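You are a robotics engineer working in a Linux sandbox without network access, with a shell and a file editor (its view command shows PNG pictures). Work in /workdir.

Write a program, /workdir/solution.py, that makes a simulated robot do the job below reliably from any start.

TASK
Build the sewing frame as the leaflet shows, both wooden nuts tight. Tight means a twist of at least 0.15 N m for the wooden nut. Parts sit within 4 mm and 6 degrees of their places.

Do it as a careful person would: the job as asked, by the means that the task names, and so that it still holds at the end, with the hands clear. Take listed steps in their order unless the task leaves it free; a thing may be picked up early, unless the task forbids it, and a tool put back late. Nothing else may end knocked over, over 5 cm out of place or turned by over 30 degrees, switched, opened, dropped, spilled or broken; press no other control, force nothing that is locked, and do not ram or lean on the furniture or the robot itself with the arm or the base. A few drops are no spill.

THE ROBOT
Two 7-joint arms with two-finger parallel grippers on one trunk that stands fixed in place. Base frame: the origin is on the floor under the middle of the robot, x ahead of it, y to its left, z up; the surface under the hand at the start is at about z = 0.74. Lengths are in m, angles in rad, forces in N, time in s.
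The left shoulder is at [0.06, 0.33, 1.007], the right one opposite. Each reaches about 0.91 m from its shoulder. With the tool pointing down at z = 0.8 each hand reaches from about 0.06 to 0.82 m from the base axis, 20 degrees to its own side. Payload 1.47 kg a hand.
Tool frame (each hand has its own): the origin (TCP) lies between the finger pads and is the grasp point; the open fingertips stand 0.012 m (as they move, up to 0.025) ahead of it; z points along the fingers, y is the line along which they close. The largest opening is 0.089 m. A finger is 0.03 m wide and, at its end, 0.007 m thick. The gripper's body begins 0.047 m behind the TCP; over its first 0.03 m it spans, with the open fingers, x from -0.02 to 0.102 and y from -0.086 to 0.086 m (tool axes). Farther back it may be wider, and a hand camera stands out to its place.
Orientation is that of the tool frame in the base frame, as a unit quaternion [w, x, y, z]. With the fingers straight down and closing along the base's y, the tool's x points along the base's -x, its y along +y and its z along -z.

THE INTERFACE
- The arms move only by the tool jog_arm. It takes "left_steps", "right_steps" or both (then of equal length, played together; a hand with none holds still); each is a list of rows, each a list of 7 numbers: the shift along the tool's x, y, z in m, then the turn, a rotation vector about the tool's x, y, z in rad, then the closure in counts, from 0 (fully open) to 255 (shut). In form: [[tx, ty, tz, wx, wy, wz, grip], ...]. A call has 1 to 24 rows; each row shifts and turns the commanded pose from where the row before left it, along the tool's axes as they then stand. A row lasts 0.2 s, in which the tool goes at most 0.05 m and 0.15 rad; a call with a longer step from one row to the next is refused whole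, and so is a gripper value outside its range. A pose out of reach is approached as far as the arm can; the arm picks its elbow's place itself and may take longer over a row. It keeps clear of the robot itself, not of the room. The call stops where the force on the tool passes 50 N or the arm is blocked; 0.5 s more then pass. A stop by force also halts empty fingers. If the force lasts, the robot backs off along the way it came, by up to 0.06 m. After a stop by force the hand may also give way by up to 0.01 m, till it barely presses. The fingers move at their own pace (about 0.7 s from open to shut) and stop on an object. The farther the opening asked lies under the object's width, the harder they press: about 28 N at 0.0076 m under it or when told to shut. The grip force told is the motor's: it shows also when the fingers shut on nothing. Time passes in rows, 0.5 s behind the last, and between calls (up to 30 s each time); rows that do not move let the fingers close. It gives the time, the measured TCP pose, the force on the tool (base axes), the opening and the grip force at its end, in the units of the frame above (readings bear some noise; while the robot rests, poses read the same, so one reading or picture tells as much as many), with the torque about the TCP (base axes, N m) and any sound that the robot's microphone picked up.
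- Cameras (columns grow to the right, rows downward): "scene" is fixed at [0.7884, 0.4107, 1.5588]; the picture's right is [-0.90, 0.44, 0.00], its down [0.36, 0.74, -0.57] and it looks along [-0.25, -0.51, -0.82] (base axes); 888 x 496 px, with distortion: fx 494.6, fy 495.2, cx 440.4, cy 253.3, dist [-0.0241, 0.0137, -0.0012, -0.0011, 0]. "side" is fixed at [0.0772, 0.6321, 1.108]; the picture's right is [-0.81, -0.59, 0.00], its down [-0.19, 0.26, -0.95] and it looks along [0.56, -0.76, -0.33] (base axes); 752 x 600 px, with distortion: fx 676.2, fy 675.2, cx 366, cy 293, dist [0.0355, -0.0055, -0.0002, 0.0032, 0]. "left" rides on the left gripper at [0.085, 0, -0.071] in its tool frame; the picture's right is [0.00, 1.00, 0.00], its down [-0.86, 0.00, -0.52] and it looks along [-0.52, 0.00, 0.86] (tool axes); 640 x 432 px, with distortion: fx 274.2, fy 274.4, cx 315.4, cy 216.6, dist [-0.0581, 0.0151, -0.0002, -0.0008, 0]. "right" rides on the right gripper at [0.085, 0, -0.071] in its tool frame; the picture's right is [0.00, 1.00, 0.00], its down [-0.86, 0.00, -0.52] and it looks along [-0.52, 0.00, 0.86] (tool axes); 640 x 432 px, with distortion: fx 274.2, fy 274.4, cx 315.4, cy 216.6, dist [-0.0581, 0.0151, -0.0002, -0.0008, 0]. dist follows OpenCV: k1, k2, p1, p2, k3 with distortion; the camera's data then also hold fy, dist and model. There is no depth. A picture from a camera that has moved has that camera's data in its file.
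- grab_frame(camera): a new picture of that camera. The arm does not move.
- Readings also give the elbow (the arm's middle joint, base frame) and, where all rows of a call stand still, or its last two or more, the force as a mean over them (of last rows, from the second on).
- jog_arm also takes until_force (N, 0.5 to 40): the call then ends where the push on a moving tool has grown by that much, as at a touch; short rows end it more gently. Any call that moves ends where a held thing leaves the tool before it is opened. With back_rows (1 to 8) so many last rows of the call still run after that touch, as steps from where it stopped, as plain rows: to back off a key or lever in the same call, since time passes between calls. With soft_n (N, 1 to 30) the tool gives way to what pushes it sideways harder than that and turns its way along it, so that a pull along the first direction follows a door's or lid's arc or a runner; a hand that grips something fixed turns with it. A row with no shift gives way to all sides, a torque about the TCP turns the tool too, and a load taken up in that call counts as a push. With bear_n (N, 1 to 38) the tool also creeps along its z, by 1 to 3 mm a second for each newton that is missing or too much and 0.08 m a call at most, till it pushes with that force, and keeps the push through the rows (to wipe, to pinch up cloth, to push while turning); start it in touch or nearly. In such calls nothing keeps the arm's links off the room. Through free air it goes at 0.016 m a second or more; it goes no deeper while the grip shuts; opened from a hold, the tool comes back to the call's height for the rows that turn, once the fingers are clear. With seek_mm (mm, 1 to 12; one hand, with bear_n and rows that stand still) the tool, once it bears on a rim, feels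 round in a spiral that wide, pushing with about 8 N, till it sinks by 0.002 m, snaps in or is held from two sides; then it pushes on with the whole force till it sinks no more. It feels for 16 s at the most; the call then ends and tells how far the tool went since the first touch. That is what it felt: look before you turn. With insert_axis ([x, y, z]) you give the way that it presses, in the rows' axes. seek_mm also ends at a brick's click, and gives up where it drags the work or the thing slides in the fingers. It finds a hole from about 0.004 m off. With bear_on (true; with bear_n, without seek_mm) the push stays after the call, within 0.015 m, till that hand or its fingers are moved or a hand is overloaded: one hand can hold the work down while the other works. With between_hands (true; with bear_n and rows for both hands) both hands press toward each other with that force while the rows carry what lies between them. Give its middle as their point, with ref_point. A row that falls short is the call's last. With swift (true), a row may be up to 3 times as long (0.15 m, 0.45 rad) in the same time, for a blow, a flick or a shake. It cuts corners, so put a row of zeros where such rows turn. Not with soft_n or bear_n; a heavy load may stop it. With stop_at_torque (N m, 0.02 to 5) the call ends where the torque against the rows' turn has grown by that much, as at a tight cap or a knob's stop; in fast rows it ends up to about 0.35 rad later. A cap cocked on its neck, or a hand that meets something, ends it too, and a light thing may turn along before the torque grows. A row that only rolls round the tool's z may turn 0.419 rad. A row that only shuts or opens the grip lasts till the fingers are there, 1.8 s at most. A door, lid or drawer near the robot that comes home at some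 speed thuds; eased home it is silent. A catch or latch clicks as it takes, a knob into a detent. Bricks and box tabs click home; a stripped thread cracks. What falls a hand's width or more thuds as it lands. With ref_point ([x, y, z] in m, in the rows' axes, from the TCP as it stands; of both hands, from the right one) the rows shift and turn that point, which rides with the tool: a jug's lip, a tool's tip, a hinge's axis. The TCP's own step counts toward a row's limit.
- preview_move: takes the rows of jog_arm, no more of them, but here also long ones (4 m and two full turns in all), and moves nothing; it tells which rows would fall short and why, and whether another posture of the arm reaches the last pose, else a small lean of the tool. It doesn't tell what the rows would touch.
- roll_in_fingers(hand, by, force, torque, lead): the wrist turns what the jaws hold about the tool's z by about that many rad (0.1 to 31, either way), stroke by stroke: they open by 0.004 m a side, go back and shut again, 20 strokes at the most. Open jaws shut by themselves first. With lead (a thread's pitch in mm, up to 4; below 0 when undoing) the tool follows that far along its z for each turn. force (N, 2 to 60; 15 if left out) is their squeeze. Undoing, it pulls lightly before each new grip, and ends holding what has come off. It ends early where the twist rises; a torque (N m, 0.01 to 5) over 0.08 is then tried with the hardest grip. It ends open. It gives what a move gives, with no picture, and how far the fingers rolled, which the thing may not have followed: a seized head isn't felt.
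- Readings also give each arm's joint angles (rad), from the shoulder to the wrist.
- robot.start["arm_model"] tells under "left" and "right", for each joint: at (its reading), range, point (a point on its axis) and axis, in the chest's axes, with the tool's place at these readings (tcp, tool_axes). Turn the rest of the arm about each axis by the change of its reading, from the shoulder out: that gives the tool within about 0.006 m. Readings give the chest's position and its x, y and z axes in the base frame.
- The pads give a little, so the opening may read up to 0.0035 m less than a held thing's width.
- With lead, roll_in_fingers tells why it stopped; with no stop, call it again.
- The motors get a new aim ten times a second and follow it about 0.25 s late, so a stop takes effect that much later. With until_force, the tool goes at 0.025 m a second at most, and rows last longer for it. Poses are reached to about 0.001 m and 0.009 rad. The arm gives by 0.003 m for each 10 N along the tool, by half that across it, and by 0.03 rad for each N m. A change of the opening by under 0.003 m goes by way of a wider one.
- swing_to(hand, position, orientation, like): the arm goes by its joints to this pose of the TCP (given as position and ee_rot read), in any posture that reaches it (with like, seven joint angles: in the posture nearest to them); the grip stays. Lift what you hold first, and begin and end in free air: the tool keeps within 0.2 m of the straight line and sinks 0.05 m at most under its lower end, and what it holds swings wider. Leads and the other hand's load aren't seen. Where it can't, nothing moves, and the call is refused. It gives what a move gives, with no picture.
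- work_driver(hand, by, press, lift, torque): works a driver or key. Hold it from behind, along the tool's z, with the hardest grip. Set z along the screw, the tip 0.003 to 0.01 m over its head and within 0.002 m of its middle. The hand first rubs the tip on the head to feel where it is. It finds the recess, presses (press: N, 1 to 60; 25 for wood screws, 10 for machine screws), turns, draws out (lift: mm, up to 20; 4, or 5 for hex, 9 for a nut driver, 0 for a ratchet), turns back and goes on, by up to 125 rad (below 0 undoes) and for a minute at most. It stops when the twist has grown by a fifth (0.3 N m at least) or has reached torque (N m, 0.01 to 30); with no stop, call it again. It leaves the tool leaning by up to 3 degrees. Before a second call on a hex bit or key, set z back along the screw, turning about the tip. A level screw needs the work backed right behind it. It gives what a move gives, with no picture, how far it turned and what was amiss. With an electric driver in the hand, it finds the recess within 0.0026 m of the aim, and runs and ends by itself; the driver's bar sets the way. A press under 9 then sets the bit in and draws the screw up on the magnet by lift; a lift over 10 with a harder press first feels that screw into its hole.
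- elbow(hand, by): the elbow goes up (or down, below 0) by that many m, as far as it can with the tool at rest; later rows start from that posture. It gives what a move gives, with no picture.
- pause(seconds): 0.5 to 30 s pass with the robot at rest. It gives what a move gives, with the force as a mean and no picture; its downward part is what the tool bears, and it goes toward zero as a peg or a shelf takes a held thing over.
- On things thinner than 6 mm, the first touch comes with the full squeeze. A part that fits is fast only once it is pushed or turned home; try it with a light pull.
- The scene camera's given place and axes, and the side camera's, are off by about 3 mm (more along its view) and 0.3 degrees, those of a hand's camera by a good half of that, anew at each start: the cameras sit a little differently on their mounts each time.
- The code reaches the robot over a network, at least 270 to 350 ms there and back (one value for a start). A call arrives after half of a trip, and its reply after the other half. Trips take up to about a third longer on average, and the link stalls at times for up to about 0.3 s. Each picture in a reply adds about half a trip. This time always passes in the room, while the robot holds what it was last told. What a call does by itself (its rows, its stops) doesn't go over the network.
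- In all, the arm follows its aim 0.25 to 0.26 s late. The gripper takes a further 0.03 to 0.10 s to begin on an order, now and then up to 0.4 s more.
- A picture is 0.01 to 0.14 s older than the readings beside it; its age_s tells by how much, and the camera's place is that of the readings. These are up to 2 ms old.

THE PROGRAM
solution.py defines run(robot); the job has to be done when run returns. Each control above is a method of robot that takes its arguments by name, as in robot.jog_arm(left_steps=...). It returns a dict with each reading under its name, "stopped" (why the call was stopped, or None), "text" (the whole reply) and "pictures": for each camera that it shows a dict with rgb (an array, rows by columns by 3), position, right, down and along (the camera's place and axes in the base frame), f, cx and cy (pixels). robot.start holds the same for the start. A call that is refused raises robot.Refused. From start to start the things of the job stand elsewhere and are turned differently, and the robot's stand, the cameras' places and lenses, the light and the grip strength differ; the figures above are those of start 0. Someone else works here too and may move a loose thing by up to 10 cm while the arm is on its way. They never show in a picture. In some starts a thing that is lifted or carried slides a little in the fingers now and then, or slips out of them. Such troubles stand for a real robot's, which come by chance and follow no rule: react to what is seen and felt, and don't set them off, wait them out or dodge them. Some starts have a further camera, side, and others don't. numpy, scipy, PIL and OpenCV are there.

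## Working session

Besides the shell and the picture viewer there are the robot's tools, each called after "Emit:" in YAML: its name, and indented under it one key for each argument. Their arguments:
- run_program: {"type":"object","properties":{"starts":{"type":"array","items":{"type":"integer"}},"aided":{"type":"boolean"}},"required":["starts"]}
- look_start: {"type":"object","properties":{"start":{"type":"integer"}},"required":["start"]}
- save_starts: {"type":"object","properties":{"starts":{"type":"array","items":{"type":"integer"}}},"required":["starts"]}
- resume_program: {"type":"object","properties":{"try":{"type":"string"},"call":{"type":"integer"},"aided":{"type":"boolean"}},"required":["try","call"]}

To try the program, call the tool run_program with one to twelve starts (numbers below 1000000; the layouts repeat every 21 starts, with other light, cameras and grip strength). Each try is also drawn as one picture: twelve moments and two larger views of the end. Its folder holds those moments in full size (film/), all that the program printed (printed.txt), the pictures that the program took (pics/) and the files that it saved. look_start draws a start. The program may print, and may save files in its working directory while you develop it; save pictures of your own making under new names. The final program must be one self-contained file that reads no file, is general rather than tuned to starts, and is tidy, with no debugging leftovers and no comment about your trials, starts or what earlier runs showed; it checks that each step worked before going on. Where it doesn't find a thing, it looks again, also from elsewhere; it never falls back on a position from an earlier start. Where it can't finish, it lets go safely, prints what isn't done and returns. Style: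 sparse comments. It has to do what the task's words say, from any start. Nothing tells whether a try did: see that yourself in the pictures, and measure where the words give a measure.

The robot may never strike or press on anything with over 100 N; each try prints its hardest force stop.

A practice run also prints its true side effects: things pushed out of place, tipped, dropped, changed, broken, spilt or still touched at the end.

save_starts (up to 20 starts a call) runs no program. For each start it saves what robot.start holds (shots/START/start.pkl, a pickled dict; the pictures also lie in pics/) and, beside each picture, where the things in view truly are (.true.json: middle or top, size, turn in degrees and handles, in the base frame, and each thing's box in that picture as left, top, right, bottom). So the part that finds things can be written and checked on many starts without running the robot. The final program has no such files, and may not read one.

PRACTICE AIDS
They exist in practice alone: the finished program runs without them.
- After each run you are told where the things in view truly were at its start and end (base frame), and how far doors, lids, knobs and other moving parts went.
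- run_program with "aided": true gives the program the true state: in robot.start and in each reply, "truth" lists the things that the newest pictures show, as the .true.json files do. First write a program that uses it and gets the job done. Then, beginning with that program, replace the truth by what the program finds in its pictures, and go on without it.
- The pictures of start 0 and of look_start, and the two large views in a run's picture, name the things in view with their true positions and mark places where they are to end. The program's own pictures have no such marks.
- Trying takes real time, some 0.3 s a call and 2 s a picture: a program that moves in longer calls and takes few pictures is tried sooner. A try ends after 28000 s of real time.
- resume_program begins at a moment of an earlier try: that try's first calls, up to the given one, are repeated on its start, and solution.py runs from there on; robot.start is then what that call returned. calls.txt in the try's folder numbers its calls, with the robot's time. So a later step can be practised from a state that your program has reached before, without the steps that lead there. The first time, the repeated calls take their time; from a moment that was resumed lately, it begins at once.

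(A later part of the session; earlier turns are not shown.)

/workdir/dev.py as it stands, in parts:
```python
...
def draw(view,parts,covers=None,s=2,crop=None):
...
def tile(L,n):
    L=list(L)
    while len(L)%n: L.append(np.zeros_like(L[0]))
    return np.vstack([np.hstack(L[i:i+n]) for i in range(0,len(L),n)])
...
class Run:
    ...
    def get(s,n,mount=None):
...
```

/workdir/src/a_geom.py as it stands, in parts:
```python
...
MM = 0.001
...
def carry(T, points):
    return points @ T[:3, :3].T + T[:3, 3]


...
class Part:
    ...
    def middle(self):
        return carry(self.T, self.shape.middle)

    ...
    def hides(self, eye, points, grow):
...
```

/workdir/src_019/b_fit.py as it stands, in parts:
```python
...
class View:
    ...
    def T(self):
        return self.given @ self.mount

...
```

```bash
cd /workdir && cat src/h_build.py
```

```text
# ---------------------------------------------------------------- the job

class Job(Bench):
    PATIENCE = 8
    TORQUE = 0.28
    THREAD, SPIN = 0.010, 4 * np.pi

    def missing(self, kind):
        return INVENTORY[kind] - len(self.all(kind)) + len(self.loose(kind))

    def options(self, part, grips, skip=None, later=()):
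        """Each hand with its usable grips and its obstacles, among them parts that will stand there later."""
        grips, extra = list(grips), [block_of(p) for p in later]
        rooms = [(hand, self.blocks(hand, skip or part, True) + extra) for hand in self.hands]
        return [(hand, usable(hand, part, grips, blocks, self.setbacks), blocks) for hand, blocks in rooms]

    def plans(self, part, seats, skip=None, later=()):
        options = self.options(part, fitting_grips(part, RECIPES[part.kind].lean), skip, later)
        return [cheapest(plan_move(hand, part, grips, likes(part.kind, seat), blocks) for hand, grips, blocks in options)
                for seat in seats]

    def choose(self, kind):
        """The next part and seat: the easiest, but of the uprights the harder one, while there is room."""
        loose, seats = self.loose(kind), self.seats(kind)
        for part, number in itertools.product(loose, seats):
            if self.started(part, seats[number]):
                return part, number
        costs = np.array([[plan.cost if plan else 15 for plan in self.plans(part, seats.values())] for part in loose])
        rows, columns = optimize.linear_sum_assignment(costs)
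        k = np.argsort(costs[rows, columns])[-1 if kind == "upright" else 0]
        return loose[rows[k]], list(seats)[columns[k]]

    def free_spots(self, part, up):
        """Poses on the bare table, amid the places where things stood, the roomiest first."""
        hull = cv2.convexHull(np.float32(self.ground * 1000))
        low, high = self.ground.min(0), self.ground.max(0)
        points = [p for p in np.mgrid[low[0]:high[0]:0.02, low[1]:high[1]:0.02].reshape(2, -1).T
                  if cv2.pointPolygonTest(hull, (1000 * p).tolist(), True) > 10]
        rest = inverse(level_frame(part, up))
        rest[2, 3] -= carry(rest, part.shape.corners)[:, 2].min()
        yaws = [0] if lean_of(rest) < 0.1 and part.kind in ROUND else AROUND[::3]
        spots = [level(*p, TABLE, yaw_of(self.one("bed").T) + yaw) @ rest for p in points for yaw in yaws]
        balls = np.array([part_balls(part, T) for T in spots])
        room = clearance(balls[..., :3], balls[0, :, 3], [block_of(p) for p in self.parts if p is not part]).min(1)
        chosen = []
        for k in np.argsort(-room)[:(room > 0.008).sum()]:
            if len(chosen) < 10 + 2 * len(yaws) and all(np.linalg.norm(spots[k] - T) > 0.06 for T in chosen):
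                chosen.append(spots[k])
        return chosen

    def relay(self, part, seat, later=()):
        """Sets a part down where it can be taken with a better grip."""
        standing = not part.lying
        options, routes = self.options(part, fitting_grips(part, 1) if standing else lifting_grips(part)), []
        for spot in self.free_spots(part, part.T[2, :3]):
            goals = likes(part.kind, spot) if standing else spot[None]
            first = cheapest(plan_move(hand, part, grips, goals, blocks) for hand, grips, blocks in options)
            if first:
                there = Part(part.kind, spot)
                second = self.plans(there, [seat], part, later)[0] or self.plan_hand_over(there, seat, part)[1]
                routes += [(first.cost + second.cost, first)] if second else []
        if not routes:
            raise Trouble(f"no hand can take the {part.kind}")
        plan = min(routes, key=lambda route: route[0])[1]
        self.take(plan)
        self.set_down(plan.hand, plan.seat)

    def clear_ahead(self):
        """Fetches the small parts that would be out of reach behind the standing frame."""
        self.cleared, crossbar = True, Part("crossbar", self.seats("crossbar")[1])
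        frame = [crossbar] + [Part("upright", seat) for seat in self.seats("upright").values()]
        for part in self.loose("nut") + self.loose("peg"):
            options = self.options(part, lifting_grips(part) if part.lying else fitting_grips(part, 1), None, frame)
            if not any(grips and grips[0].cost < 16 for _, grips, _ in options):
                seats = [crossbar.T @ pose(np.array(at) * MM) for at in RECIPES[part.kind].seats]
                self.cleared = self.setbacks > 2
                return self.relay(part, min(seats, key=lambda seat: np.linalg.norm(seat - part.T)), frame)

    def plan_hand_over(self, part, seat, skip=None):
        """For a part on its side: plans for the hand that lifts it and for the hand that fits it."""
        best = None, None
        if part.lying:
            seated = Part(part.kind, seat)
            finals = list(fitting_grips(seated, RECIPES[part.kind].lean))
            options = self.options(part, lifting_grips(part), skip)
            for (giver, grips, _), (taker, _, blocks) in zip(options, options[::-1]):
                pairs = ((grip, partners(grip, finals)) for grip in grips)
                for grip, second in itertools.islice((pair for pair in pairs if pair[1]), 4):
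                    plan = plan_move(taker, seated, second, likes(part.kind, seat), blocks)
                    if plan and plan is cheapest([best[1], plan]):
                        best = Plan(grip.cost, giver, part, grip, None), plan._replace(part=part)
        return best

    def meeting(self, giver, grip):
        """A pose of the giver's load, low over the table, at which the other hand can come in with that grip."""
        part, taker, tool = giver.load, self.other(giver), inverse(giver.held)
        up, across = -unit(tool[:3, 2] + grip.T[:3, 2]), unit(grip.T[:3, 2] - tool[:3, 2])
        middle = inverse(pose(grip.T[:3, 3], np.c_[np.cross(across, up), across, up]))
        centre = self.one("bed").middle
        places = itertools.product(centre[0] + np.array([-0.14, -0.07, 0]), centre[1] + np.array([-0.05, 0.05, 0.15]),
                                   (0.87, 0.94, 1.01), np.arange(-1.2, 1.3, 0.4) + np.pi * (giver.side < 0), (-0.3, 0, 0.3))
        poses = np.array([level(*place) @ pose(axes=rotation(X * roll)) @ middle for *place, roll in places])
        costs, balls = 12 * poses[:, 2, 3] + CHANCE.random(len(poses)) * self.setbacks, hand_balls(grip.width + SPARE)
        for hand, T, body in ((giver, tool, giver.balls()), (taker, grip.T, balls), (taker, backed(grip.T), balls)):
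            strain, room = hand.arm.judge(poses @ T, body, self.blocks(hand, part, True))
            costs += strain + 100 * (room.min(1) < 0.015) + 4 * np.exp(-np.maximum(room.min(1), 0) / 0.02)
        for k in np.argsort(costs)[:(costs < 100).sum()]:
            links = giver.arm.blocks(giver.arm.joints((poses[k] @ tool)[None])[0][0], poses[k] @ tool, giver.gap)[:-2]
            if taker.arm.judge(np.array([poses[k] @ grip.T, poses[k] @ backed(grip.T)]), balls, links)[1].min() > 0.03:
                return poses[k]
        raise Trouble("the hands can't meet")

    def hand_over(self, giver, plan):
        taker, part, grip = plan.hand, plan.part, plan.grip
        self.travel(giver, self.meeting(giver, grip) @ inverse(giver.held))
        taker.want_gap(grip.width + SPARE)
        self.travel(taker, backed(part.T @ grip.T))
        x, y, z = giver.T[:3, :3].T
        slides = [moves([(z, slide), (x, slide)], [(y, turn)]) for slide, turn in ((0.004, 0.06), (SLIDE, 0.3))]
        views = [giver.picture(), taker.picture()]
        self.refit(part, views, [np.vstack([slide, moves([(y, 1.5 * MM)])]) for slide in slides], carry(giver.T, giver.PADS))
        giver.held = inverse(giver.T) @ part.T
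        taker.glide(backed(part.T @ grip.T, 0.035))
        try:
            if not taker.glide(part.T @ grip.T, pace=0.003, until_force=4):
                raise Trouble("the hands didn't meet well")
            taker.grasp(part, grip)
        finally:
            empty = giver if taker.load else taker
            empty.release()
            empty.glide(backed(empty.aim))

    def reach(self, plan):
        """Puts the open fingers around a part."""
        hand, part, grip = plan.hand, plan.part, plan.grip
        hand.want_gap(grip.width + grip.spare)
        self.travel(hand, shifted(part.T @ grip.T, Z * RISE))
        self.straighten(hand, 0.03)
        spins = part.kind in ("peg", "upright") and not part.lying
        if not self.track(part, [hand.picture()], on_table(0.006, 0 if spins else 0.08), widen=(1, 2)):
            self.lose(part)
        hand.glide(shifted(part.T @ grip.T, Z * 0.035))
        if hand.lower(0.035 + MM * part.lying, 5, 0.003):
            if hand.T[2, 3] > (part.T @ grip.T)[2, 3] + 2.5 * MM:
                raise Trouble(f"something is in the way of the {part.kind}")
            hand.rise(MM)

    def take(self, plan):
        self.reach(plan)
        plan.hand.grasp(plan.part, plan.grip)
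        plan.hand.rise(RISE)

    def side_view(self, hand, base, own):
        """The other hand's picture of a load, shifted to agree with what is known of the base."""
        other, part = self.other(hand), hand.load
        view = self.look([other], carry(part.T, Z * 0.005), 0.22, 0.5, [own], part) if other.parked else other.picture()
        if view and base:
            twin, covers = Part(base.kind, base.T), [c for c in self.covers() if c is not base]
            if fit(twin, [view], covers, moves([(axis, 2.5 * MM) for axis in view.T[:3, :2].T])) > CONFIRMED:
                view.given = base.T @ inverse(twin.T) @ view.given
        return view

    def sight(self, hand, base, helped):
        """Measures the base, and how the load sits in the fingers. One camera alone can't tell a slide."""
        part, views = hand.load, [hand.picture()]
        if base and not self.track(base, views, on_table(0.004, 0.02), widen=(1, 3)):
            raise Trouble(f"the {base.kind} isn't where it was")
        if helped:
            views += filter(None, [self.side_view(hand, base, views[0])])
        y = hand.T[:3, 1]
        x = unit(np.cross(y, Z))
        freedoms = [moves([(y, 2 * MM)])]
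        if len(views) > 1:
            rest = moves([(y, 1.5 * MM), (x, 1.5 * MM)], [(x, 0.015)])
            freedoms = [np.vstack([moves([(Z, slide)], [(y, turn)]), rest])
                        for slide, turn in ((0.003, 0.03), (SLIDE, 0.06), (0.02, 0.2))]
        self.refit(part, views, freedoms, carry(hand.T, hand.PADS))
        if base and part.kind == "upright" and len(views) > 1:
            self.turn_tenon(part, views[1:])
        before, hand.held = hand.held, inverse(hand.T) @ part.T
        if np.linalg.norm(hand.held[:3, 2] - before[:3, 2]) > 0.3:
            raise Trouble(f"the {part.kind} sits askew in the fingers")
        return views

    def set_down(self, hand, spot):
        part = hand.load
        self.travel(hand, shifted(spot @ inverse(hand.held), Z * 0.034))
        self.sight(hand, None, True)
        hand.glide(shifted(spot @ inverse(hand.held), Z * 0.02))
        hand.lower(0.04, 3)
        hand.release()
        part.T = pose(np.r_[part.T[:2, 3], spot[2, 3]], spot[:3, :3])
        hand.rise(RISE)

    def put(self, plan):
        """Carries the load into its seat and returns that seat as last measured."""
        hand, part, recipe = plan.hand, plan.part, RECIPES[plan.part.kind]
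        base, depth = self.one(recipe.base), recipe.depth * MM
        place = inverse(base.T) @ plan.seat
        self.travel(hand, shifted(plan.seat @ inverse(hand.held), Z * (depth + 0.034)))
        for attempt in range(5):
            views = self.sight(hand, base, part.kind == "upright" or attempt > 0)
            seat = min((base.T @ place @ level(0, 0, 0, a) for a in recipe.turns),
                       key=lambda T: abs(yaw_of(inverse(T) @ part.T)))
            if part.kind == "nut":
                stud = Part("stud", seat)
                fit(stud, views, self.covers(), on_table(MM))
                seat = stud.T
            if self.insert(hand, seat, 0.6 * MM * attempt):
                return seat
            self.sight(hand, None, True)
            if carry(part.T, part.shape.solids[-1 if part.kind == "key" else 0][0])[:, 2].max() < seat[2, 3] + depth - 4 * MM:
                return seat
            hand.rise(seat[2, 3] + depth + 0.034 - part.T[2, 3])
        raise Trouble(f"the {part.kind} won't go in")

    def insert(self, hand, seat, spread):
        """Lowers the load, in a few tries around the seat. True if it went all the way down."""
        part = hand.load
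        rim = seat[2, 3] + RECIPES[part.kind].depth * MM
        floor = seat[2, 3] + self.THREAD * (part.kind == "nut")
        hand.glide(shifted(seat @ inverse(hand.held), Z * (rim - seat[2, 3] + 0.022)))
        if hand.lower(0.019, 5, 0.003):
            hand.rise(0.003)
        for k in range(3):
            miss = seat[:3, 3] + k * (spread + 0.3 * MM) * rotation(Z * CHANCE.uniform(0, 7))[:, 0] - part.T[:3, 3]
            if np.linalg.norm(miss[:2]) > 0.8 * MM:
                hand.glide(shifted(hand.aim, 0.8 * miss * [1, 1, 0]))
            hand.lower(part.T[2, 3] - floor + 0.008, 5)
            if part.T[2, 3] > floor + 3 * MM:
                hand.press()
            if part.T[2, 3] < floor + 3 * MM:
                return True
            if part.T[2, 3] < rim - 4 * MM:
                break
            hand.rise(0.003)
        return False

    def screw(self, plan, number):
        """Runs a nut down its stud, from between the fingers, and tightens it."""
        hand, nut = plan.hand, plan.part
        stance = level(0, 0, 0, -yaw_of(plan.grip.T)) @ plan.grip.T
        stance[2, 3], hand.load = hand.T[2, 3] - nut.T[2, 3], None
        for _ in range(7):
            seat = self.seats("nut")[number]
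            height = max(nut.T[2, 3] - seat[2, 3], MM)
            hand.glide(level(*seat[:3, 3] + Z * height, yaw_of(hand.aim)) @ stance)
            turn = hand.roll
            if stance[2, 2] > -0.995:
                turn = functools.partial(hand.crank, seat[:3, 3], pace=0.066 if height > 0.005 else 0.022)
            if not turn(self.SPIN, self.TORQUE):
                nut.T = shifted(seat, Z * (height - self.SPIN / (2 * np.pi) * PITCH))
            elif self.nut_height(nut, number, hand.picture()) < 2.5 * MM:
                return
            else:
                turn(-4, self.TORQUE)
        raise Trouble("a nut won't tighten")

    def nut_height(self, nut, number, view):
        """How far a nut on its stud stands above the crossbar."""
        self.track(self.one("crossbar"), [view], on_table(0.004, 0.02), widen=(1,))
        seat, covers, trials = self.seats("nut")[number], [c for c in self.parts if c is not nut], []
        across = view.T[:3, 0]
        freedom = np.vstack([moves([(Z, 0.007), (across, 0.003)], [(Z, 0.14)]), moves([(np.cross(across, Z), MM)])])
        for turn in AROUND[:3]:
            trials.append(Part("nut", seat @ level(0, 0, 0.004, turn)))
            fit(trials[-1], [view], covers, freedom)
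            trials[-1].merit = likeness(trials[-1], [view], covers)[0]
        best = max(trials, key=lambda trial: trial.merit)
        if best.merit < LIKELY:
            self.lose(nut)
        nut.T = best.T
        return nut.T[2, 3] - seat[2, 3]

    def fit_next(self, kind):
        if len(self.all(kind)) < INVENTORY[kind]:
            self.search(kind)
        if not self.loose(kind):
            raise Trouble(f"no loose {kind} was found")
        if kind == "upright" and not self.cleared:
            return self.clear_ahead()
        part, number = self.choose(kind)
        seat = self.seats(kind)[number]
        doubtful = self.setbacks or part.merit < SURE or lean_of(part.T) > 0.03 or self.started(part, seat)
        if doubtful and self.study(part) < LIKELY:
            self.lose(part)
        if kind != "nut" and self.home(part, seat):
            part.seat, self.setbacks = number, 0
            return
        if kind == "upright" and not part.lying:
            self.check_tenon(part)
        lift, plan = self.plan_hand_over(part, seat)
        plan = plan or self.plans(part, [seat])[0]
        if plan is None:
            return self.relay(part, seat)
        if kind == "nut" and self.started(part, seat) and part.T[2, 3] < seat[2, 3] + self.THREAD + 3 * MM:
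            self.reach(plan)
        else:
            self.take(lift or plan)
            if lift:
                self.hand_over(lift.hand, plan)
            seat = self.put(plan)
        if kind == "nut":
            self.screw(plan, number)
        else:
            plan.hand.release()
            part.T = seat
        plan.hand.rise(RISE)
        if not self.inspect(part, [hand.picture() for hand in self.hands if not hand.parked]):
            raise Trouble(f"the {kind} doesn't look seated")
        part.seat, self.setbacks = number, 0

    @staticmethod
    def home(part, seat):
        away = part.middle - carry(seat, part.shape.middle)
        return np.linalg.norm(away[:2]) < 3.5 * MM and abs(away[2]) < 2.5 * MM and lean_of(part.T) < 0.09

    @staticmethod
    def started(part, seat):
        """Whether a part is in this seat, or part of the way in."""
        away = part.T[:3, 3] - seat[:3, 3]
        return np.linalg.norm(away[:2]) < 0.006 and abs(away[2]) < RECIPES[part.kind].depth * MM + 0.005

    def let_go(self, hand):
        """Frees a hand after trouble and lifts it clear."""
        part = hand.load
        if part and hand.gap > hand.width - 3 * MM:
            hand.rise(0.04)
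            for spot in self.free_spots(part, -hand.held[2, :3])[:6]:
                try:
                    return self.set_down(hand, spot)
                except Trouble:
                    if hand.gap < hand.width - 3 * MM:
                        break
            else:
                hand.lower(0.25, 4, 0.005)
        if part:
            self.parts.remove(part)
        if hand.closure == 255:
            hand.release()
        if hand.T[2, 3] < 0.98:
            hand.rise(RISE)

    def recover(self):
        for hand in sorted(self.hands, key=lambda hand: hand.load is not None):
            try:
                self.let_go(hand)
                self.park(hand)
            except Trouble:
                hand.load = None

    def next_kind(self):
        return next((kind for kind in RECIPES if self.missing(kind)), None)

    def build(self):
        stale = False
        for _ in range(70):
            try:
                if not self.surveyed:
                    self.survey()
                elif not self.next_kind():
                    self.resurvey(("strip", "key", "nut", "peg"))
                elif stale:
                    self.resurvey([self.next_kind()])
                stale = False
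                if not self.next_kind():
                    return
                self.fit_next(self.next_kind())
            except Trouble as trouble:
                print(f"Trouble: {trouble}.")
                self.setbacks, stale = self.setbacks + 1, True
                self.recover()
                if self.setbacks > self.PATIENCE:
                    return

    def finish(self):
        for hand in self.hands:
            try:
                self.park(hand)
            except Trouble:
                print(f"The {hand.name} hand stays where it is.")
        left = [f"{self.missing(kind)} x {kind}" for kind in RECIPES if self.missing(kind)]
        print("Not fitted: " + ", ".join(left) if left else "The sewing frame is built.")


def run(robot):
    job = Job(robot)
    job.build()
    job.finish()
```

```bash
cd /workdir && cat src/z_dev.py ed.py mk.sh lg.sh dev.py t16.py x_drop.py
```

```text
# ================================================================ development logging
import sys, pickle, time, traceback, functools
_NAMES={'frame bed':'bed','gate strip':'strip','sewing key':'key','cord peg':'peg','wooden nut':'nut','miniature book':'book','frame leaflet':'leaflet'}
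_LOG=open('log.txt','w'); _EV=[]; _S={'job':None,'n':0,'truth':[],'pics':0,'t':0}
np.set_printoptions(suppress=True,linewidth=200)
def _p(*a): print(*a,file=_LOG,flush=True)
def _mm(v): return '['+' '.join('%.1f'%(x*1000) for x in v)+']'
def _vs(part):
    c=[t for t in _S['truth'] if _NAMES.get(t['name'],t['name'])==part.kind and 'centre' in t]
    if not c: return ''
    t=min(c,key=lambda t:np.linalg.norm(np.array(t['centre'])-part.middle))
    per={'nut':45,'upright':90,'peg':1}.get(part.kind,180)
    return '%s true-belief %s yaw %.1f tilt %s/%.1f'%(part.kind,_mm(np.array(t['centre'])-part.middle),wrap(t['yaw']-np.degrees(yaw_of(part.T)),per),t['tilt'],np.degrees(lean_of(part.T)))
class _Proxy:
    def __init__(s,r): s.r=r; s.start=r.start; s.Refused=r.Refused; s.keys=set(r.start)
    def __getattr__(s,name):
        def f(**k):
            _S['n']+=1
            try: r=getattr(s.r,name)(**k)
            except s.r.Refused as e: _p('  #%d %s REFUSED %s'%(_S['n'],name,e)); _S['n']-=1; raise
            if r.get('truth'): _S['truth']=r['truth']
            job=_S['job']
            if name=='grab_frame':
                _S['pics']+=1; _p('  #%d pic%d %s'%(_S['n'],_S['pics'],k['camera'])); return r
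            h=k.get('hand') or ('left' if 'left_steps' in k else 'right' if 'right_steps' in k else None)
            if h is None or h+'_position' not in r: _p('  #%d %s'%(_S['n'],name)); return r
            opt={a:b for a,b in k.items() if not a.endswith('_steps') and a not in('hand','like','orientation','position')}
            extra=[l for l in r['text'].split('\n') if l and not l.startswith(('t:','left','right','chest','truth')) and len(l)<400]
            extra=[l[:260] for l in extra if not l.startswith((' ','{','[','stops so far'))][:4]
            _p('  #%d t%.0f %s %s n%d %s %s F%s M%s w%.1f q3 %.2f q7 %.1f %s'%(_S['n'],r['t'],name[:4],h[0],len(k.get(h+'_steps',[])),opt or '',_mm(r[h+'_position']),r[h+'_force'],r[h+'_moment'],r[h+'_gripper_width']*1000,r[h+'_joint angles'][2],r[h+'_joint angles'][6],' | '.join(extra)))
            return r
        return f
def _snap(tag):
    job=_S['job']
    _EV.append(dict(tag=tag,pics=_S['pics'],n=_S['n'],truth=_S['truth'],parts=[(p.kind,p.T.copy(),p.seat) for p in job.parts],
        side_wall=job.side_wall,hands={h.name:dict(aim=h.aim,closure=h.closure,camera=h.camera,T=h.T,gap=h.gap,mount=h.mount.copy(),held=h.held,load=job.parts.index(h.load) if h.load in job.parts else None) for h in job.hands}))
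def _wrap(cls,name):
    g=getattr(cls,name)
    def f(self,*a,**k):
        part=next((x.part if isinstance(x,Plan) else x.load if isinstance(x,Hand) else x for x in a if isinstance(x,(Plan,Part,Hand))),None)
        plan=next((x for x in a if isinstance(x,Plan)),None)
        _p('>',name,part.kind+_mm(part.middle) if part else [x for x in a if isinstance(x,str)] or '','%s cost %.1f lean %.0f w %.0f'%(plan.hand.name,plan.cost,np.degrees(np.arcsin(plan.grip.T[2,0])),plan.grip.width*1000)+'+%.0f'%(plan.grip.spare*1000) if plan else '')
        try: r=g(self,*a,**k)
        except Trouble as e: _p('< TROUBLE',name,e,_vs(part) if part else ''); _snap(name+'!'); raise
        _p('<',name,_vs(part) if part else '',r if isinstance(r,(bool,str,np.bool_)) else '%.2f'%r if isinstance(r,float) else ''); _snap(name)
        if name in('survey','resurvey','search'):
            for p in self.parts: _p('    =',p.kind,_mm(p.middle),'%.2f'%p.merit,'done'*bool(p.seat),_vs(p)[len(p.kind):])
            for h in self.hands: _p('    mount',_mm(h.mount[:3,3]),_mm(rotvec(h.mount[:3,:3])))
        return r
    setattr(cls,name,f)
for _n in ('survey','study','take','put','insert','relay','resurvey','search','screw','verify','let_go','set_down','inspect','check_tenon','clear_ahead','hand_over','nudge'):
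    if hasattr(Job,_n): _wrap(Job,_n)
_fit=fit
def fit(part,views,*a,**k):
    T=part.T.copy(); m=part.middle; r=_fit(part,views,*a,**k)
    if sys._getframe(1).f_code.co_name in('track','judged','inspect','side_view','put','nut_height') and 'resurvey' not in (sys._getframe(2).f_code.co_name,sys._getframe(3).f_code.co_name): _p('    fit %.2f l%.2f v%d moved %s %s %s'%(r,likeness(part,views,a[0])[0],len(views),_mm(part.middle-m),np.degrees(rotvec(part.T[:3,:3]@T[:3,:3].T)).round(1),_vs(part))); _snap('fit')
    return r
_pic=Hand.picture
def _picture(self):
    v=_pic(self); _snap('pic '+self.name)
    if self.load: _p('    held',_vs(self.load))
    return v
Hand.picture=_picture
_init=Job.__init__
def _ini(self,robot): _init(self,robot); _S['job']=self
Job.__init__=_ini
_run=run
def run(robot):
    t=time.process_time()
    pickle.dump({k:v for k,v in robot.start.items() if k not in('pictures','text')},open('start.pkl','wb'))
    try:
        _run(_Proxy(robot))
    except Exception: _p(traceback.format_exc()); print(traceback.format_exc()[-600:])
    finally: _verdict(); pickle.dump(_EV,open('trace.pkl','wb')); _p('cpu',time.process_time()-t,'pics',_S['pics'])


def _verdict():
    try:
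        job=_S['job']; truth=[]
        for cam in ('scene','left','right'):
            truth+=[t for t in job.hands[0].robot.r.grab_frame(camera=cam).get('truth') or [] if 'size' in t]
        for e in _EV[::-1][:12]: truth+=[t for t in e['truth'] if t['name'] in('sewing key','gate strip') and t['centre'][2]<0.7745 and t['centre'][2]>0.765]
        if not truth: return
        b=[t for t in truth if t['name']=='frame bed'][0]; B=level(*b['centre'][:2],TABLE,np.radians(b['yaw'])); out=[]
        bed=job.one('bed').T
        if np.linalg.norm(bed[:2,3]-B[:2,3])<0.002 and abs(wrap(yaw_of(bed)-yaw_of(B)))<0.012: B=level(*B[:3,3],yaw_of(bed))
        for k,r in RECIPES.items():
            for at in r.seats:
                p=carry(B,(np.array(at)+([0,-22,150] if r.base=='crossbar' else 0))*MM+SHAPES[k].middle)
                c=[t for t in truth if _NAMES.get(t['name'],t['name'])==k]
                t=min(c,key=lambda t:np.linalg.norm(t['centre']-p)) if c else None
                out.append((k,1000*np.linalg.norm(t['centre']-p),t['tilt']) if t else (k,999,0))
        bad=[o for o in out if o[1]>3.5 or 5<o[2]<175 or (o[2]>5 and o[0] in('key','peg','upright'))]
        s='VERDICT %s worst %.1f %s'%('BAD' if bad else 'ok',max(o[1] for o in out),[(k,round(d),t) for k,d,t in bad]); print(s); _p(s)
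    except Exception: _p(traceback.format_exc())
def sub(f,a,b,n=1):
    f='src/'+[x for x in __import__('os').listdir('src') if x.startswith(f)][0]
    s=open(f).read(); assert a in s,(f,a); open(f,'w').write(s.replace(a,b) if n==0 else s.replace(a,b,n))
def cut(f,a,b,new):
    f='src/'+[x for x in __import__('os').listdir('src') if x.startswith(f)][0]
    s=open(f).read(); i=s.index(a); j=s.index(b,i+1) if b else len(s); open(f,'w').write(s[:i]+new+s[j:])
#!/bin/bash
# mk.sh: development build; mk.sh final: the clean file
cd /workdir
if [ "$1" = final ]; then cat src/[a-y]_*.py > solution.py; else cat src/[a-z]_*.py > solution.py; fi
python -c "import ast;ast.parse(open('solution.py').read())"
#!/bin/bash
# compact log: drop plain travel rows
grep -v "^    mount\|^    =" runs/$1*/log.txt | grep -v "^  #[0-9]* t[0-9]* jog_ . n[0-9]*  \[[^|]*q7 [-0-9.]* *$" | grep -v "^  #[0-9]* t[0-9]* swin [^|]*q7 [-0-9.]* *$" | sed "s/true-belief/e/; s/q3 [-0-9.]* q7 [-0-9.]*//; s/the force on the tool changed by as much as was asked.*/touch/; s/{'until_force'://; s/jog_ //; s/stopped in row//; s/(left hand)//; s/(right hand)//; s/ M\[[^]]*\]//; s/stops so far: [0-9]* *|*//" | grep -v "^> let_go  $\|^< let_go  $\|^> inspect\|^> leave\|^< leave\|^> insert" | cut -c1-${2:-200}
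import glob, pickle, os, json
for f in sorted(glob.glob('/workdir/src/[a-y]_*.py')): exec(compile(open(f).read(), f, 'exec'))
NAMES={'frame bed':'bed','gate strip':'strip','sewing key':'key','cord peg':'peg','wooden nut':'nut','miniature book':'book','frame leaflet':'leaflet'}
def true_parts(truth):
    out=[]
    for t in truth:
        k=NAMES.get(t['name'],t['name'])
        if k not in SHAPES: continue
        R=rotation(Z*np.radians(t['yaw']))
        p=Part(k,pose(np.array(t['centre'])-R@SHAPES[k].middle,R)); p.tilt=t['tilt']; out.append(p)
    return out
def merge_truth(log):
    out=[]
    for e in log:
        for t in e['truth'] or []:
            if 'size' in t and not any(o['name']==t['name'] and np.linalg.norm(np.subtract(o['centre'],t['centre']))<0.005 for o in out): out.append(t)
    return out
def q2R(q): return Rotation.from_quat([q[1],q[2],q[3],q[0]]).as_matrix()
def log_views(log,mounts=None):
    mounts=mounts or {h:np.eye(4) for h in('left','right','scene','side')}
    V=[]
    for e in log:
        h=e['hand']; f=None
        if h in HANDS: f=Part('fingers',pose(e['last'][h+'_position'],q2R(e['last'][h+'_ee_rot'])),finger_shape(e['last'][h+'_gripper_width']))
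        v=View(e['pic'],mounts[h],f); v.tag=e['tag']; v.hand=h; V.append(v)
    return V,mounts
def draw(view,parts,covers=None,s=2,crop=None):
    im=cv2.resize(view.rgb[:,:,::-1].astype(np.uint8),None,fx=s,fy=s,interpolation=cv2.INTER_CUBIC)
    for p in parts:
        e=Edges(view,p,covers if covers is not None else parts,1)
        for u,o in zip(e.pixels,e.outline):
            cv2.circle(im,tuple(np.rint((u+0.5)*s-0.5).astype(int)),1,(255,0,0) if o else (0,200,0),-1)
    if crop is not None:
        c=np.rint(view.project(crop[0])*s).astype(int); r=crop[1]
        im=cv2.copyMakeBorder(im,r,r,r,r,0); c=np.clip(c,0,[im.shape[1]-2*r,im.shape[0]-2*r]); im=im[c[1]:c[1]+2*r,c[0]:c[0]+2*r]
    return im
def tile(L,n):
    L=list(L)
    while len(L)%n: L.append(np.zeros_like(L[0]))
    return np.vstack([np.hstack(L[i:i+n]) for i in range(0,len(L),n)])
SURVEYS=sorted(glob.glob('/workdir/runs/00[67]_*/log.pkl'))
np.set_printoptions(suppress=True,linewidth=160)
class Run:
    def __init__(s,d):
        s.d=d=glob.glob(f'/workdir/runs/{d}*')[0]
        s.ev=pickle.load(open(d+'/trace.pkl','rb'))
        s.files=[f for f in sorted(glob.glob(d+'/pics/*.png'),key=lambda f:int(os.path.basename(f).split('_')[0])) if not os.path.basename(f).startswith('000') and ('left' in f or 'right' in f)]
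        s.pics=[e for e in s.ev if e['tag'].startswith('pic')]
    def parts(s,e): 
        P=[Part(k,T.copy()) for k,T,_ in e['parts']]
        for p,(_,_,d) in zip(P,e['parts']): p.seat=d
        return P
    def last(s,n): return [e for e in s.ev if e['pics']==n][-1]
    def get(s,n,mount=None):
        e=[e for e in s.pics if e['pics']==n][0]; h=e['tag'][4:]; f=s.files[n-1]; assert h in f
        j=json.load(open(f[:-4]+'.json')); j['rgb']=cv2.imread(f)[:,:,::-1]
        H=e['hands'][h]
        if mount is None: mount=s.ev[-1]['hands'][h]['mount'] if n<7 else H['mount']
        v=View(j,mount,Part('fingers',H['T'],finger_shape(H['gap']))); v.hand=h; v.H=H; v.e=e
        P=s.parts(e); v.load=P[H['load']] if H['load'] is not None else None
        return v,P
from dev import *
import time
class R_: pass
def job_from(run,e):
    r=Run(run); rb=R_(); rb.start=pickle.load(open(r.d+'/start.pkl','rb')); rb.start['pictures']={}
    for h in HANDS:
        j=json.load(open(f'{r.d}/pics/000_{h}.json')) if os.path.exists(f'{r.d}/pics/000_{h}.json') else json.load(open(f'start0/pics/000_{h}.json'))
        j['rgb']=np.zeros((432,640,3)); rb.start['pictures'][h]=j
    J=Job(rb); e=e(r); J.parts=r.parts(e); J.surveyed=True; J.keep_above=TABLE; J.side_wall=e['side_wall']
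    s=[x for x in r.ev if x['tag']=='survey'][0]; J.ground=np.array([p.middle[:2] for p in r.parts(s) if p.kind!='leaflet'])
    for p in J.parts: p.merit=1
    for h in J.hands:
        H=e['hands'][h.name]; h.camera=H['camera']; h.T=h.aim=h.home; h.joints=h.arm.joints(h.home[None])[0][0]
    return J,r
def show(p): return None if p is None else '%s c%.1f w%.0f+%.0f'%(p.hand.name,p.cost,p.grip.width*1e3,p.grip.spare*1e3)
if __name__=='__main__':
    J,r=job_from('019_start3',lambda r:[e for e in r.ev if e['tag']=='take!'][0])
    t=time.time(); print(show(J.plans(J.one('crossbar'),J.seats('crossbar').values())[0]),time.time()-t)
    for run in('019_start3','019_start4','019_start8'):
      for kind in('strip','upright','key','peg'):
        J,r=job_from(run,lambda r:[e for e in r.ev if e['tag']=='survey'][0])
        if kind=='peg': c=J.one('crossbar'); c.T=J.seats('crossbar')[1]; c.seat=1
        part=J.one(kind); part.T=resting(kind,True,TABLE); spots=J.free_spots(part,part.T[2,:3]); seat=J.seats(kind)[1]; out=[]; t=time.time()
        for T in spots[::5]:
            part.T=T; lift,plan=J.plan_hand_over(part,seat)
            if lift:
                g=lift.hand; g.gap=lift.grip.width; g.held=inverse(lift.grip.T); g.load=part; g.T=part.T@lift.grip.T
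                try: M=J.meeting(g,plan.grip); out.append(show(plan)+' M%.2f'%M[2,3])
                except Trouble as e: out.append(str(e))
                g.load=None; g.T=g.home
            else: out.append(show(J.plans(part,[seat])[0]))
        print(run,kind,len(spots),out,'%.1fs'%(time.time()-t))

# forced drops
_D={'takes':0,'plan':None,'arm':False,'rng':None}
_take=Job.take
def _take2(self,plan):
    if _D['rng'] is None:
        _D['rng']=np.random.default_rng(int(1e5*np.abs(self.hands[0].first_view.given).sum()))
        _D['plan']=set(_D['rng'].choice(12,DROP_COUNT,replace=False).tolist()) if DROP_AT is None else set(DROP_AT)
    _take(self,plan)
    n=sum(1 for p in self.parts if p.seat)
    if n in _D['plan']: _D['plan'].remove(n); _D['arm']=True
Job.take=_take2
_follow=Hand.follow
def _follow2(self,poses,**o):
    if _D['arm'] and self.load:
        _D['arm']=False; part=self.load; k=int(_D['rng'].uniform(0,0.9)**1.5*len(poses)); self.load=None
        self.want_gap(self.gap+0.012); wide=self.closure; self.closure=255
        if k>20: _follow(self,poses[:k-20]); poses=poses[k-20:]; k=20
        rows=[]
        for i,T in enumerate(poses[:k+2]):
            step,self.aim=inverse(self.aim)@T,T
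            rows.append([*step[:3,3].tolist(),*rotvec(step[:3,:3]).tolist(),255 if i<k else wide])
        self.send('jog_arm',**{self.name+'_steps':rows}); self.closure=255; _follow(self,[self.aim]); self.load=part
        _p('DROP',part.kind,_mm((self.T@self.held)[:3,3]))
        raise Trouble(f'the {part.kind} was dropped on purpose')
    return _follow(self,poses,**o)
Hand.follow=_follow2
```

```bash
cd /workdir && ls runs | tail -12; ./lg.sh 021_start3 170 > /tmp/l3.txt; grep -n "take nut" /tmp/l3.txt | head; wc -l /tmp/l3.txt
```

```text
019_start0
019_start1
019_start3
019_start4
019_start6
019_start8
020_start10
020_start12
020_start20
020_start3
021_start12
021_start3
161:> take nut[552.5 31.0 747.0] right cost 1.9 lean 0 w 39+14
165:< take nut e [-0.5 0.6 0.1] yaw -0.6 tilt 0/0.0 
191:> take nut[559.4 198.8 747.0] right cost 10.6 lean 20 w 39+14
268:> take nut[546.2 179.9 747.0] right cost 10.6 lean 20 w 39+14
272:< take nut e [0.7 -0.2 -0.2] yaw -3.5 tilt 1/0.2 
387:> take nut[668.7 -188.2 772.0] left cost 21.7 lean -70 w 40+14
539 /tmp/l3.txt
```

```bash
cd /workdir && sed -n 186,330p /tmp/l3.txt | cut -c1-190
```

```text
< screw nut e [-1.0 -1.9 0.1] yaw -0.6 tilt 0/0.0 
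  #175 pic39 right
    fit 0.98 l0.98 v1 moved [-0.1 0.0 -0.2] [0. 0. 0.] nut e [-0.9 -2.0 0.3] yaw -0.6 tilt 0/0.0
    fit 0.98 l0.98 v1 moved [-0.1 0.0 -6.2] [0. 0. 0.] nut e [-0.9 -2.0 0.3] yaw -0.6 tilt 0/0.0
< inspect nut e [-1.0 -1.9 0.1] yaw -0.6 tilt 0/0.0 True
> take nut[559.4 198.8 747.0] right cost 10.6 lean 20 w 39+14
  #180 pic40 right
    fit 0.97 l0.97 v1 moved [-0.3 0.2 0.0] [ 0.   0.  -0.6] nut e [-0.0 0.0 0.0] yaw -0.4 tilt 0/0.0
  #182 t523 r n12  5} [556.8 198.7 770.9] F[0.8, -1.1, -0.1] w53.0  
  #184 t528 r n5  [556.0 198.3 821.8] F[0.1, -0.7, -0.6] w0.0   5 : the held thing left the tool; the commanded pose is now the measured one
< TROUBLE take the nut slipped out nut e [-12.0 -19.8 -50.5] yaw -3.6 tilt 0/0.1
> let_go nut[558.0 198.8 797.5] 
< let_go nut e [-12.0 -19.8 -50.5] yaw -3.6 tilt 0/0.1 
> resurvey  
  #191 pic41 left
  #195 pic42 left
  #198 pic43 left
  #202 pic44 right
  #205 pic45 right
  #208 pic46 right
    fit 0.47 l0.21 v6 moved [0.5 -1.8 0.2] [0. 0. 0.] nut e [-2.3 -0.5 -0.1] yaw -0.7 tilt 0/0.0
    fit 0.51 l0.43 v6 moved [0.3 -1.0 -3.7] [0. 0. 0.] nut e [-2.0 -1.3 -2.2] yaw -0.7 tilt 0/0.0
< inspect nut e [-1.8 -2.3 0.1] yaw -0.7 tilt 0/0.0 False
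< resurvey  
> study nut[694.8 -242.7 912.9] 
  #210 pic47 right
  #212 pic48 right
  #215 pic49 right
    fit 0.98 l0.86 v3 moved [-1.3 0.7 0.0] [0. 0. 0.] nut e [-0.7 -1.5 0.1] yaw -3.2 tilt 0/0.0
    fit 0.17 l0.11 v3 moved [0.1 0.0 -0.9] [-3.7 -0.8  0. ] nut e [-2.1 -0.7 1.0] yaw -3.2 tilt 0/3.8
< study nut e [-0.7 -1.5 0.1] yaw -3.2 tilt 0/0.0 0.86
  #218 pic50 right
    fit 1.00 l0.00 v1 moved [0.0 0.0 0.0] [0. 0. 0.] nut e [-0.7 -1.5 0.1] yaw -3.2 tilt 0/0.0
    fit 1.00 l0.00 v1 moved [0.0 0.0 0.0] [0. 0. 0.] nut e [-0.7 -1.5 0.1] yaw -3.2 tilt 0/0.0
> resurvey  
  #221 pic51 left
  #224 pic52 left
  #227 pic53 left
  #231 pic54 right
  #233 pic55 right
  #236 pic56 right
< resurvey  
> study nut[693.2 -245.3 914.5] 
  #238 pic57 right
  #241 pic58 right
  #245 pic59 right
    fit 0.92 l0.93 v3 moved [-0.0 -0.1 0.0] [ 0. -0. -0.] nut e [-0.4 -0.4 -1.5] yaw 1.0 tilt 0/0.8
    fit 0.96 l0.00 v3 moved [0.0 0.2 -1.0] [-1.5 -0.3  0. ] nut e [-0.4 -0.7 -0.5] yaw 1.0 tilt 0/2.2
< study nut e [-0.4 -0.4 -1.5] yaw 1.0 tilt 0/0.8 0.93
  #248 pic60 right
    fit 1.00 l0.00 v1 moved [0.0 0.0 0.0] [0. 0. 0.] nut e [-0.4 -0.4 -1.5] yaw 1.0 tilt 0/0.8
    fit 1.00 l0.00 v1 moved [0.0 0.0 0.0] [0. 0. 0.] nut e [-0.4 -0.4 -1.5] yaw 1.0 tilt 0/0.8
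> resurvey  
  #251 pic61 left
  #253 pic62 left
  #256 pic63 left
  #260 pic64 right
  #263 pic65 right
  #265 pic66 right
< resurvey  
> study nut[693.4 -244.5 915.2] 
  #267 pic67 right
  #269 pic68 right
  #272 pic69 right
    fit 0.91 l0.71 v3 moved [-0.0 0.1 0.0] [-0. -0.  0.] nut e [-0.5 -0.8 -2.2] yaw 0.5 tilt 0/1.6
    fit 0.93 l0.88 v3 moved [-0.1 0.3 -1.0] [-1.8  0.2  0. ] nut e [-0.4 -1.0 -1.2] yaw 0.5 tilt 0/0.8
< study nut e [-0.4 -1.0 -1.2] yaw 0.5 tilt 0/0.8 0.88
  #274 pic70 right
    fit 0.98 l0.99 v1 moved [-0.2 -0.4 0.0] [-0.   0.   1.1] nut e [-0.2 -0.6 -1.2] yaw -0.5 tilt 0/0.8
  #276 t744 r n12  5} [693.2 -243.7 934.3] F[-0.8, 0.8, -0.1] w46.7  
> screw nut[693.2 -244.4 914.2] right cost 6.3 lean 0 w 39+8
  #278 t757 roll r n0 {'by': 12.566370614359172, 'torque': 0.28, 'lead': 2.0} [694.1 -245.4 934.7] F[-0.1, -0.3, 0.8] w57.8  fingers rolled: 0.035 | strokes: 2 | stopped:
  #279 pic71 right
    fit 0.89 l0.34 v1 moved [-1.1 -1.6 0.0] [ 0.   0.  -0.9] crossbar e [1.3 -0.8 0.0] yaw 0.4 tilt 0/0.0
    fit 0.97 l0.89 v1 moved [-1.3 -1.9 -3.5] [0.  0.  9.3] nut e [0.4 -0.5 -0.5] yaw 0.2 tilt 0/0.0
    fit 0.97 l0.89 v1 moved [-1.4 -1.9 -3.5] [ 0.   0.  -5.7] nut e [0.5 -0.5 -0.5] yaw 0.2 tilt 0/0.0
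    fit 0.41 l0.55 v1 moved [-0.8 -1.9 -3.1] [ 0.  0. -8.] nut e [-0.1 -0.4 -0.9] yaw -12.5 tilt 0/0.0
< screw nut e [0.5 -0.5 -0.5] yaw 0.2 tilt 0/0.0 
  #281 pic72 right
    fit 0.98 l0.97 v1 moved [0.0 0.2 -0.2] [0. 0. 0.] nut e [0.4 -0.7 -0.3] yaw 0.2 tilt 0/0.0
    fit 0.98 l0.97 v1 moved [0.0 0.2 -6.1] [0. 0. 0.] nut e [0.4 -0.7 -0.4] yaw 0.2 tilt 0/0.0
< inspect nut e [0.5 -0.5 -0.5] yaw 0.2 tilt 0/0.0 True
> take nut[546.2 179.9 747.0] right cost 10.6 lean 20 w 39+14
  #284 pic73 right
    fit 0.97 l0.97 v1 moved [-0.6 -0.1 0.0] [0.  0.  0.3] nut e [0.4 -0.7 0.0] yaw -0.4 tilt 0/0.0
  #286 t771 r n12  5} [543.2 179.8 770.1] F[1.0, 0.0, 0.1] w52.9  
< take nut e [0.7 -0.2 -0.2] yaw -3.5 tilt 1/0.2 
> put nut[545.3 179.2 797.2] right cost 10.6 lean 20 w 39+14
  #290 pic74 right
    held nut e [-4.7 -0.4 1.5] yaw -4.4 tilt 1/0.1
    fit 0.89 l0.90 v1 moved [-0.0 -0.9 0.0] [ 0.   0.  -0.5] crossbar e [0.2 -1.4 0.0] yaw 0.0 tilt 0/0.0
    fit 0.15 l0.05 v1 moved [0.0 0.3 0.0] [0. 0. 0.] nut e [-4.8 -0.6 1.5] yaw -4.4 tilt 1/0.1
    fit 1.00 l0.00 v1 moved [0.0 0.0 0.0] [0. 0. 0.] 
  #292 t783 r n7  5} [690.2 -12.4 958.0] F[-0.2, 0.3, -0.2] w38.1  
  #294 t787 r n13  5} [691.6 -13.4 952.2] F[-0.2, 0.3, 1.0] w38.1   9 : touch
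  #295 t789 r n8 {'bear_n': 8, 'soft_n': 1, 'insert_axis': [-0.34572090339634115, -5.698744018372693e-10, 0.938337389724409]} [691.3 -13.2 952.0] F[0.3, -1.4, 7.5] w38.1 
  #297 t792 r n10  5} [691.4 -13.0 952.2] F[-0.4, 0.2, 2.0] w38.1   5 : touch
  #298 t794 r n8 {'bear_n': 8, 'soft_n': 1, 'insert_axis': [-0.35842514708367795, 0.004404259851331228, 0.9335480793366809]} [691.2 -13.0 952.0] F[0.4, -0.8, 7.4] w38.1  
  #300 t797 r n10  5} [691.5 -12.9 952.1] F[0.5, -0.3, 0.3] w38.1   5 : touch
  #301 t800 r n8 {'bear_n': 8, 'soft_n': 1, 'insert_axis': [-0.3547577753380897, 0.004143244160177417, 0.9349490651179875]} [692.1 -13.1 952.0] F[-0.9, 0.6, 8.6] w38.1  
< insert nut e [-4.0 0.6 2.4] yaw -3.9 tilt 2/0.6 False
  #303 pic75 right
    held nut e [-5.2 -0.7 2.2] yaw -3.9 tilt 2/0.7
  #305 pic76 left
    fit 0.23 l0.16 v2 moved [-0.4 2.0 3.6] [0.3 2.  0. ] nut e [-4.8 -2.7 -1.4] yaw -3.9 tilt 2/1.6
    fit 0.27 l0.23 v2 moved [0.3 -1.2 10.0] [-0.1 -1.1 -0. ] nut e [-5.5 0.5 -7.8] yaw -3.8 tilt 2/1.7
    fit 0.23 l0.23 v2 moved [0.6 -1.0 10.5] [-0.3 -2.  -0. ] nut e [-5.8 0.3 -8.3] yaw -3.8 tilt 2/2.5
    fit 0.84 l0.82 v2 moved [0.0 0.0 0.0] [0. 0. 0.] nut e [-4.1 -1.8 37.9] yaw 1.2 tilt 2/56.3
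< TROUBLE put the nut sits askew in the fingers nut e [-4.1 -1.8 37.9] yaw 1.2 tilt 2/56.3
> let_go nut[694.1 -11.2 893.1] 
> set_down nut[692.6 -14.3 928.2] 
< TROUBLE set_down no free path nut e [-2.6 0.3 37.8] yaw 1.4 tilt 1/55.8
> set_down nut[692.6 -14.3 928.2] 
< TROUBLE set_down no free path nut e [-2.6 0.3 37.8] yaw 1.4 tilt 1/55.8
> set_down nut[692.6 -14.3 928.2] 
< TROUBLE set_down no free path nut e [-2.6 0.3 37.8] yaw 1.4 tilt 1/55.8
> set_down nut[692.6 -14.3 928.2] 
< TROUBLE set_down no free path nut e [-2.6 0.3 37.8] yaw 1.4 tilt 1/55.8
> set_down nut[692.6 -14.3 928.2] 
< TROUBLE set_down no free path nut e [-2.6 0.3 37.8] yaw 1.4 tilt 1/55.8
> set_down nut[692.6 -14.3 928.2] 
< TROUBLE set_down no free path nut e [-2.6 0.3 37.8] yaw 1.4 tilt 1/55.8
  #308 t824 r n24  4} [692.6 -14.0 952.1] F[-0.7, 0.3, -0.8] w38.1   10 : touch
< let_go nut e [-6.5 1.6 31.9] yaw -7.7 tilt 49/55.9 
> resurvey  
  #315 pic77 left
  #318 pic78 left
  #321 pic79 left
  #325 pic80 right
  #328 pic81 right
  #331 pic82 right
< resurvey  
> search ['nut'] 
  #335 pic83 left
  #337 pic84 left
  #339 pic85 left
  #341 pic86 left
  #346 pic87 right
  #348 pic88 right
  #350 pic89 right
  #352 pic90 right
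> study nut[903.9 -270.6 777.0] 
  #355 pic91 right
  #358 pic92 right
  #361 pic93 right
```

```bash
cd /workdir && export OMP_NUM_THREADS=1 OPENBLAS_NUM_THREADS=1 && cat > t19.py <<'E'
from dev import *
r=Run('021_start3')
ims=[]
for n in (50,60,70):
    v,P=r.get(n)
    nut=[p for p in P if p.kind=='nut' and p.middle[2]>0.9][0]
    print(n,[ (p.kind,p.middle.round(4)) for p in P if p.kind=='nut'], np.linalg.det(nut.T[:3,:3]))
    pts=carry(nut.T,nut.shape.edges[:,:3])
    print('self',nut.hides(v.eye,pts,-0.15*MM).mean(),[(c.kind,c.hides(v.eye,pts,1.5*MM).mean().round(2)) for c in P+[v.fingers] if c is not nut and c.hides(v.eye,pts,1.5*MM).any()])
    ims.append(draw(v,[nut],P,1))
cv2.imwrite('v/a.png',tile(ims,3)[::2,::2])
E
python t19.py
```

```text
50 [('nut', array([ 0.6937, -0.2435,  0.9129])), ('nut', array([ 0.6937, -0.2438,  0.9145]))] 0.9999999999999974
self 0.3333333333333333 [('crossbar', np.float64(0.23)), ('upright', np.float64(0.08)), ('nut', np.float64(1.0))]
60 [('nut', array([ 0.6934, -0.2446,  0.9145])), ('nut', array([ 0.6933, -0.2436,  0.9152]))] 0.9999999999999999
self 0.3333333333333333 [('crossbar', np.float64(0.11)), ('upright', np.float64(0.08)), ('nut', np.float64(1.0))]
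70 [('nut', array([ 0.6934, -0.244 ,  0.9142])), ('nut', array([0.5462, 0.1799, 0.747 ]))] 0.999999999999994
self 0.3333333333333333 [('crossbar', np.float64(0.22)), ('upright', np.float64(0.07))]
```

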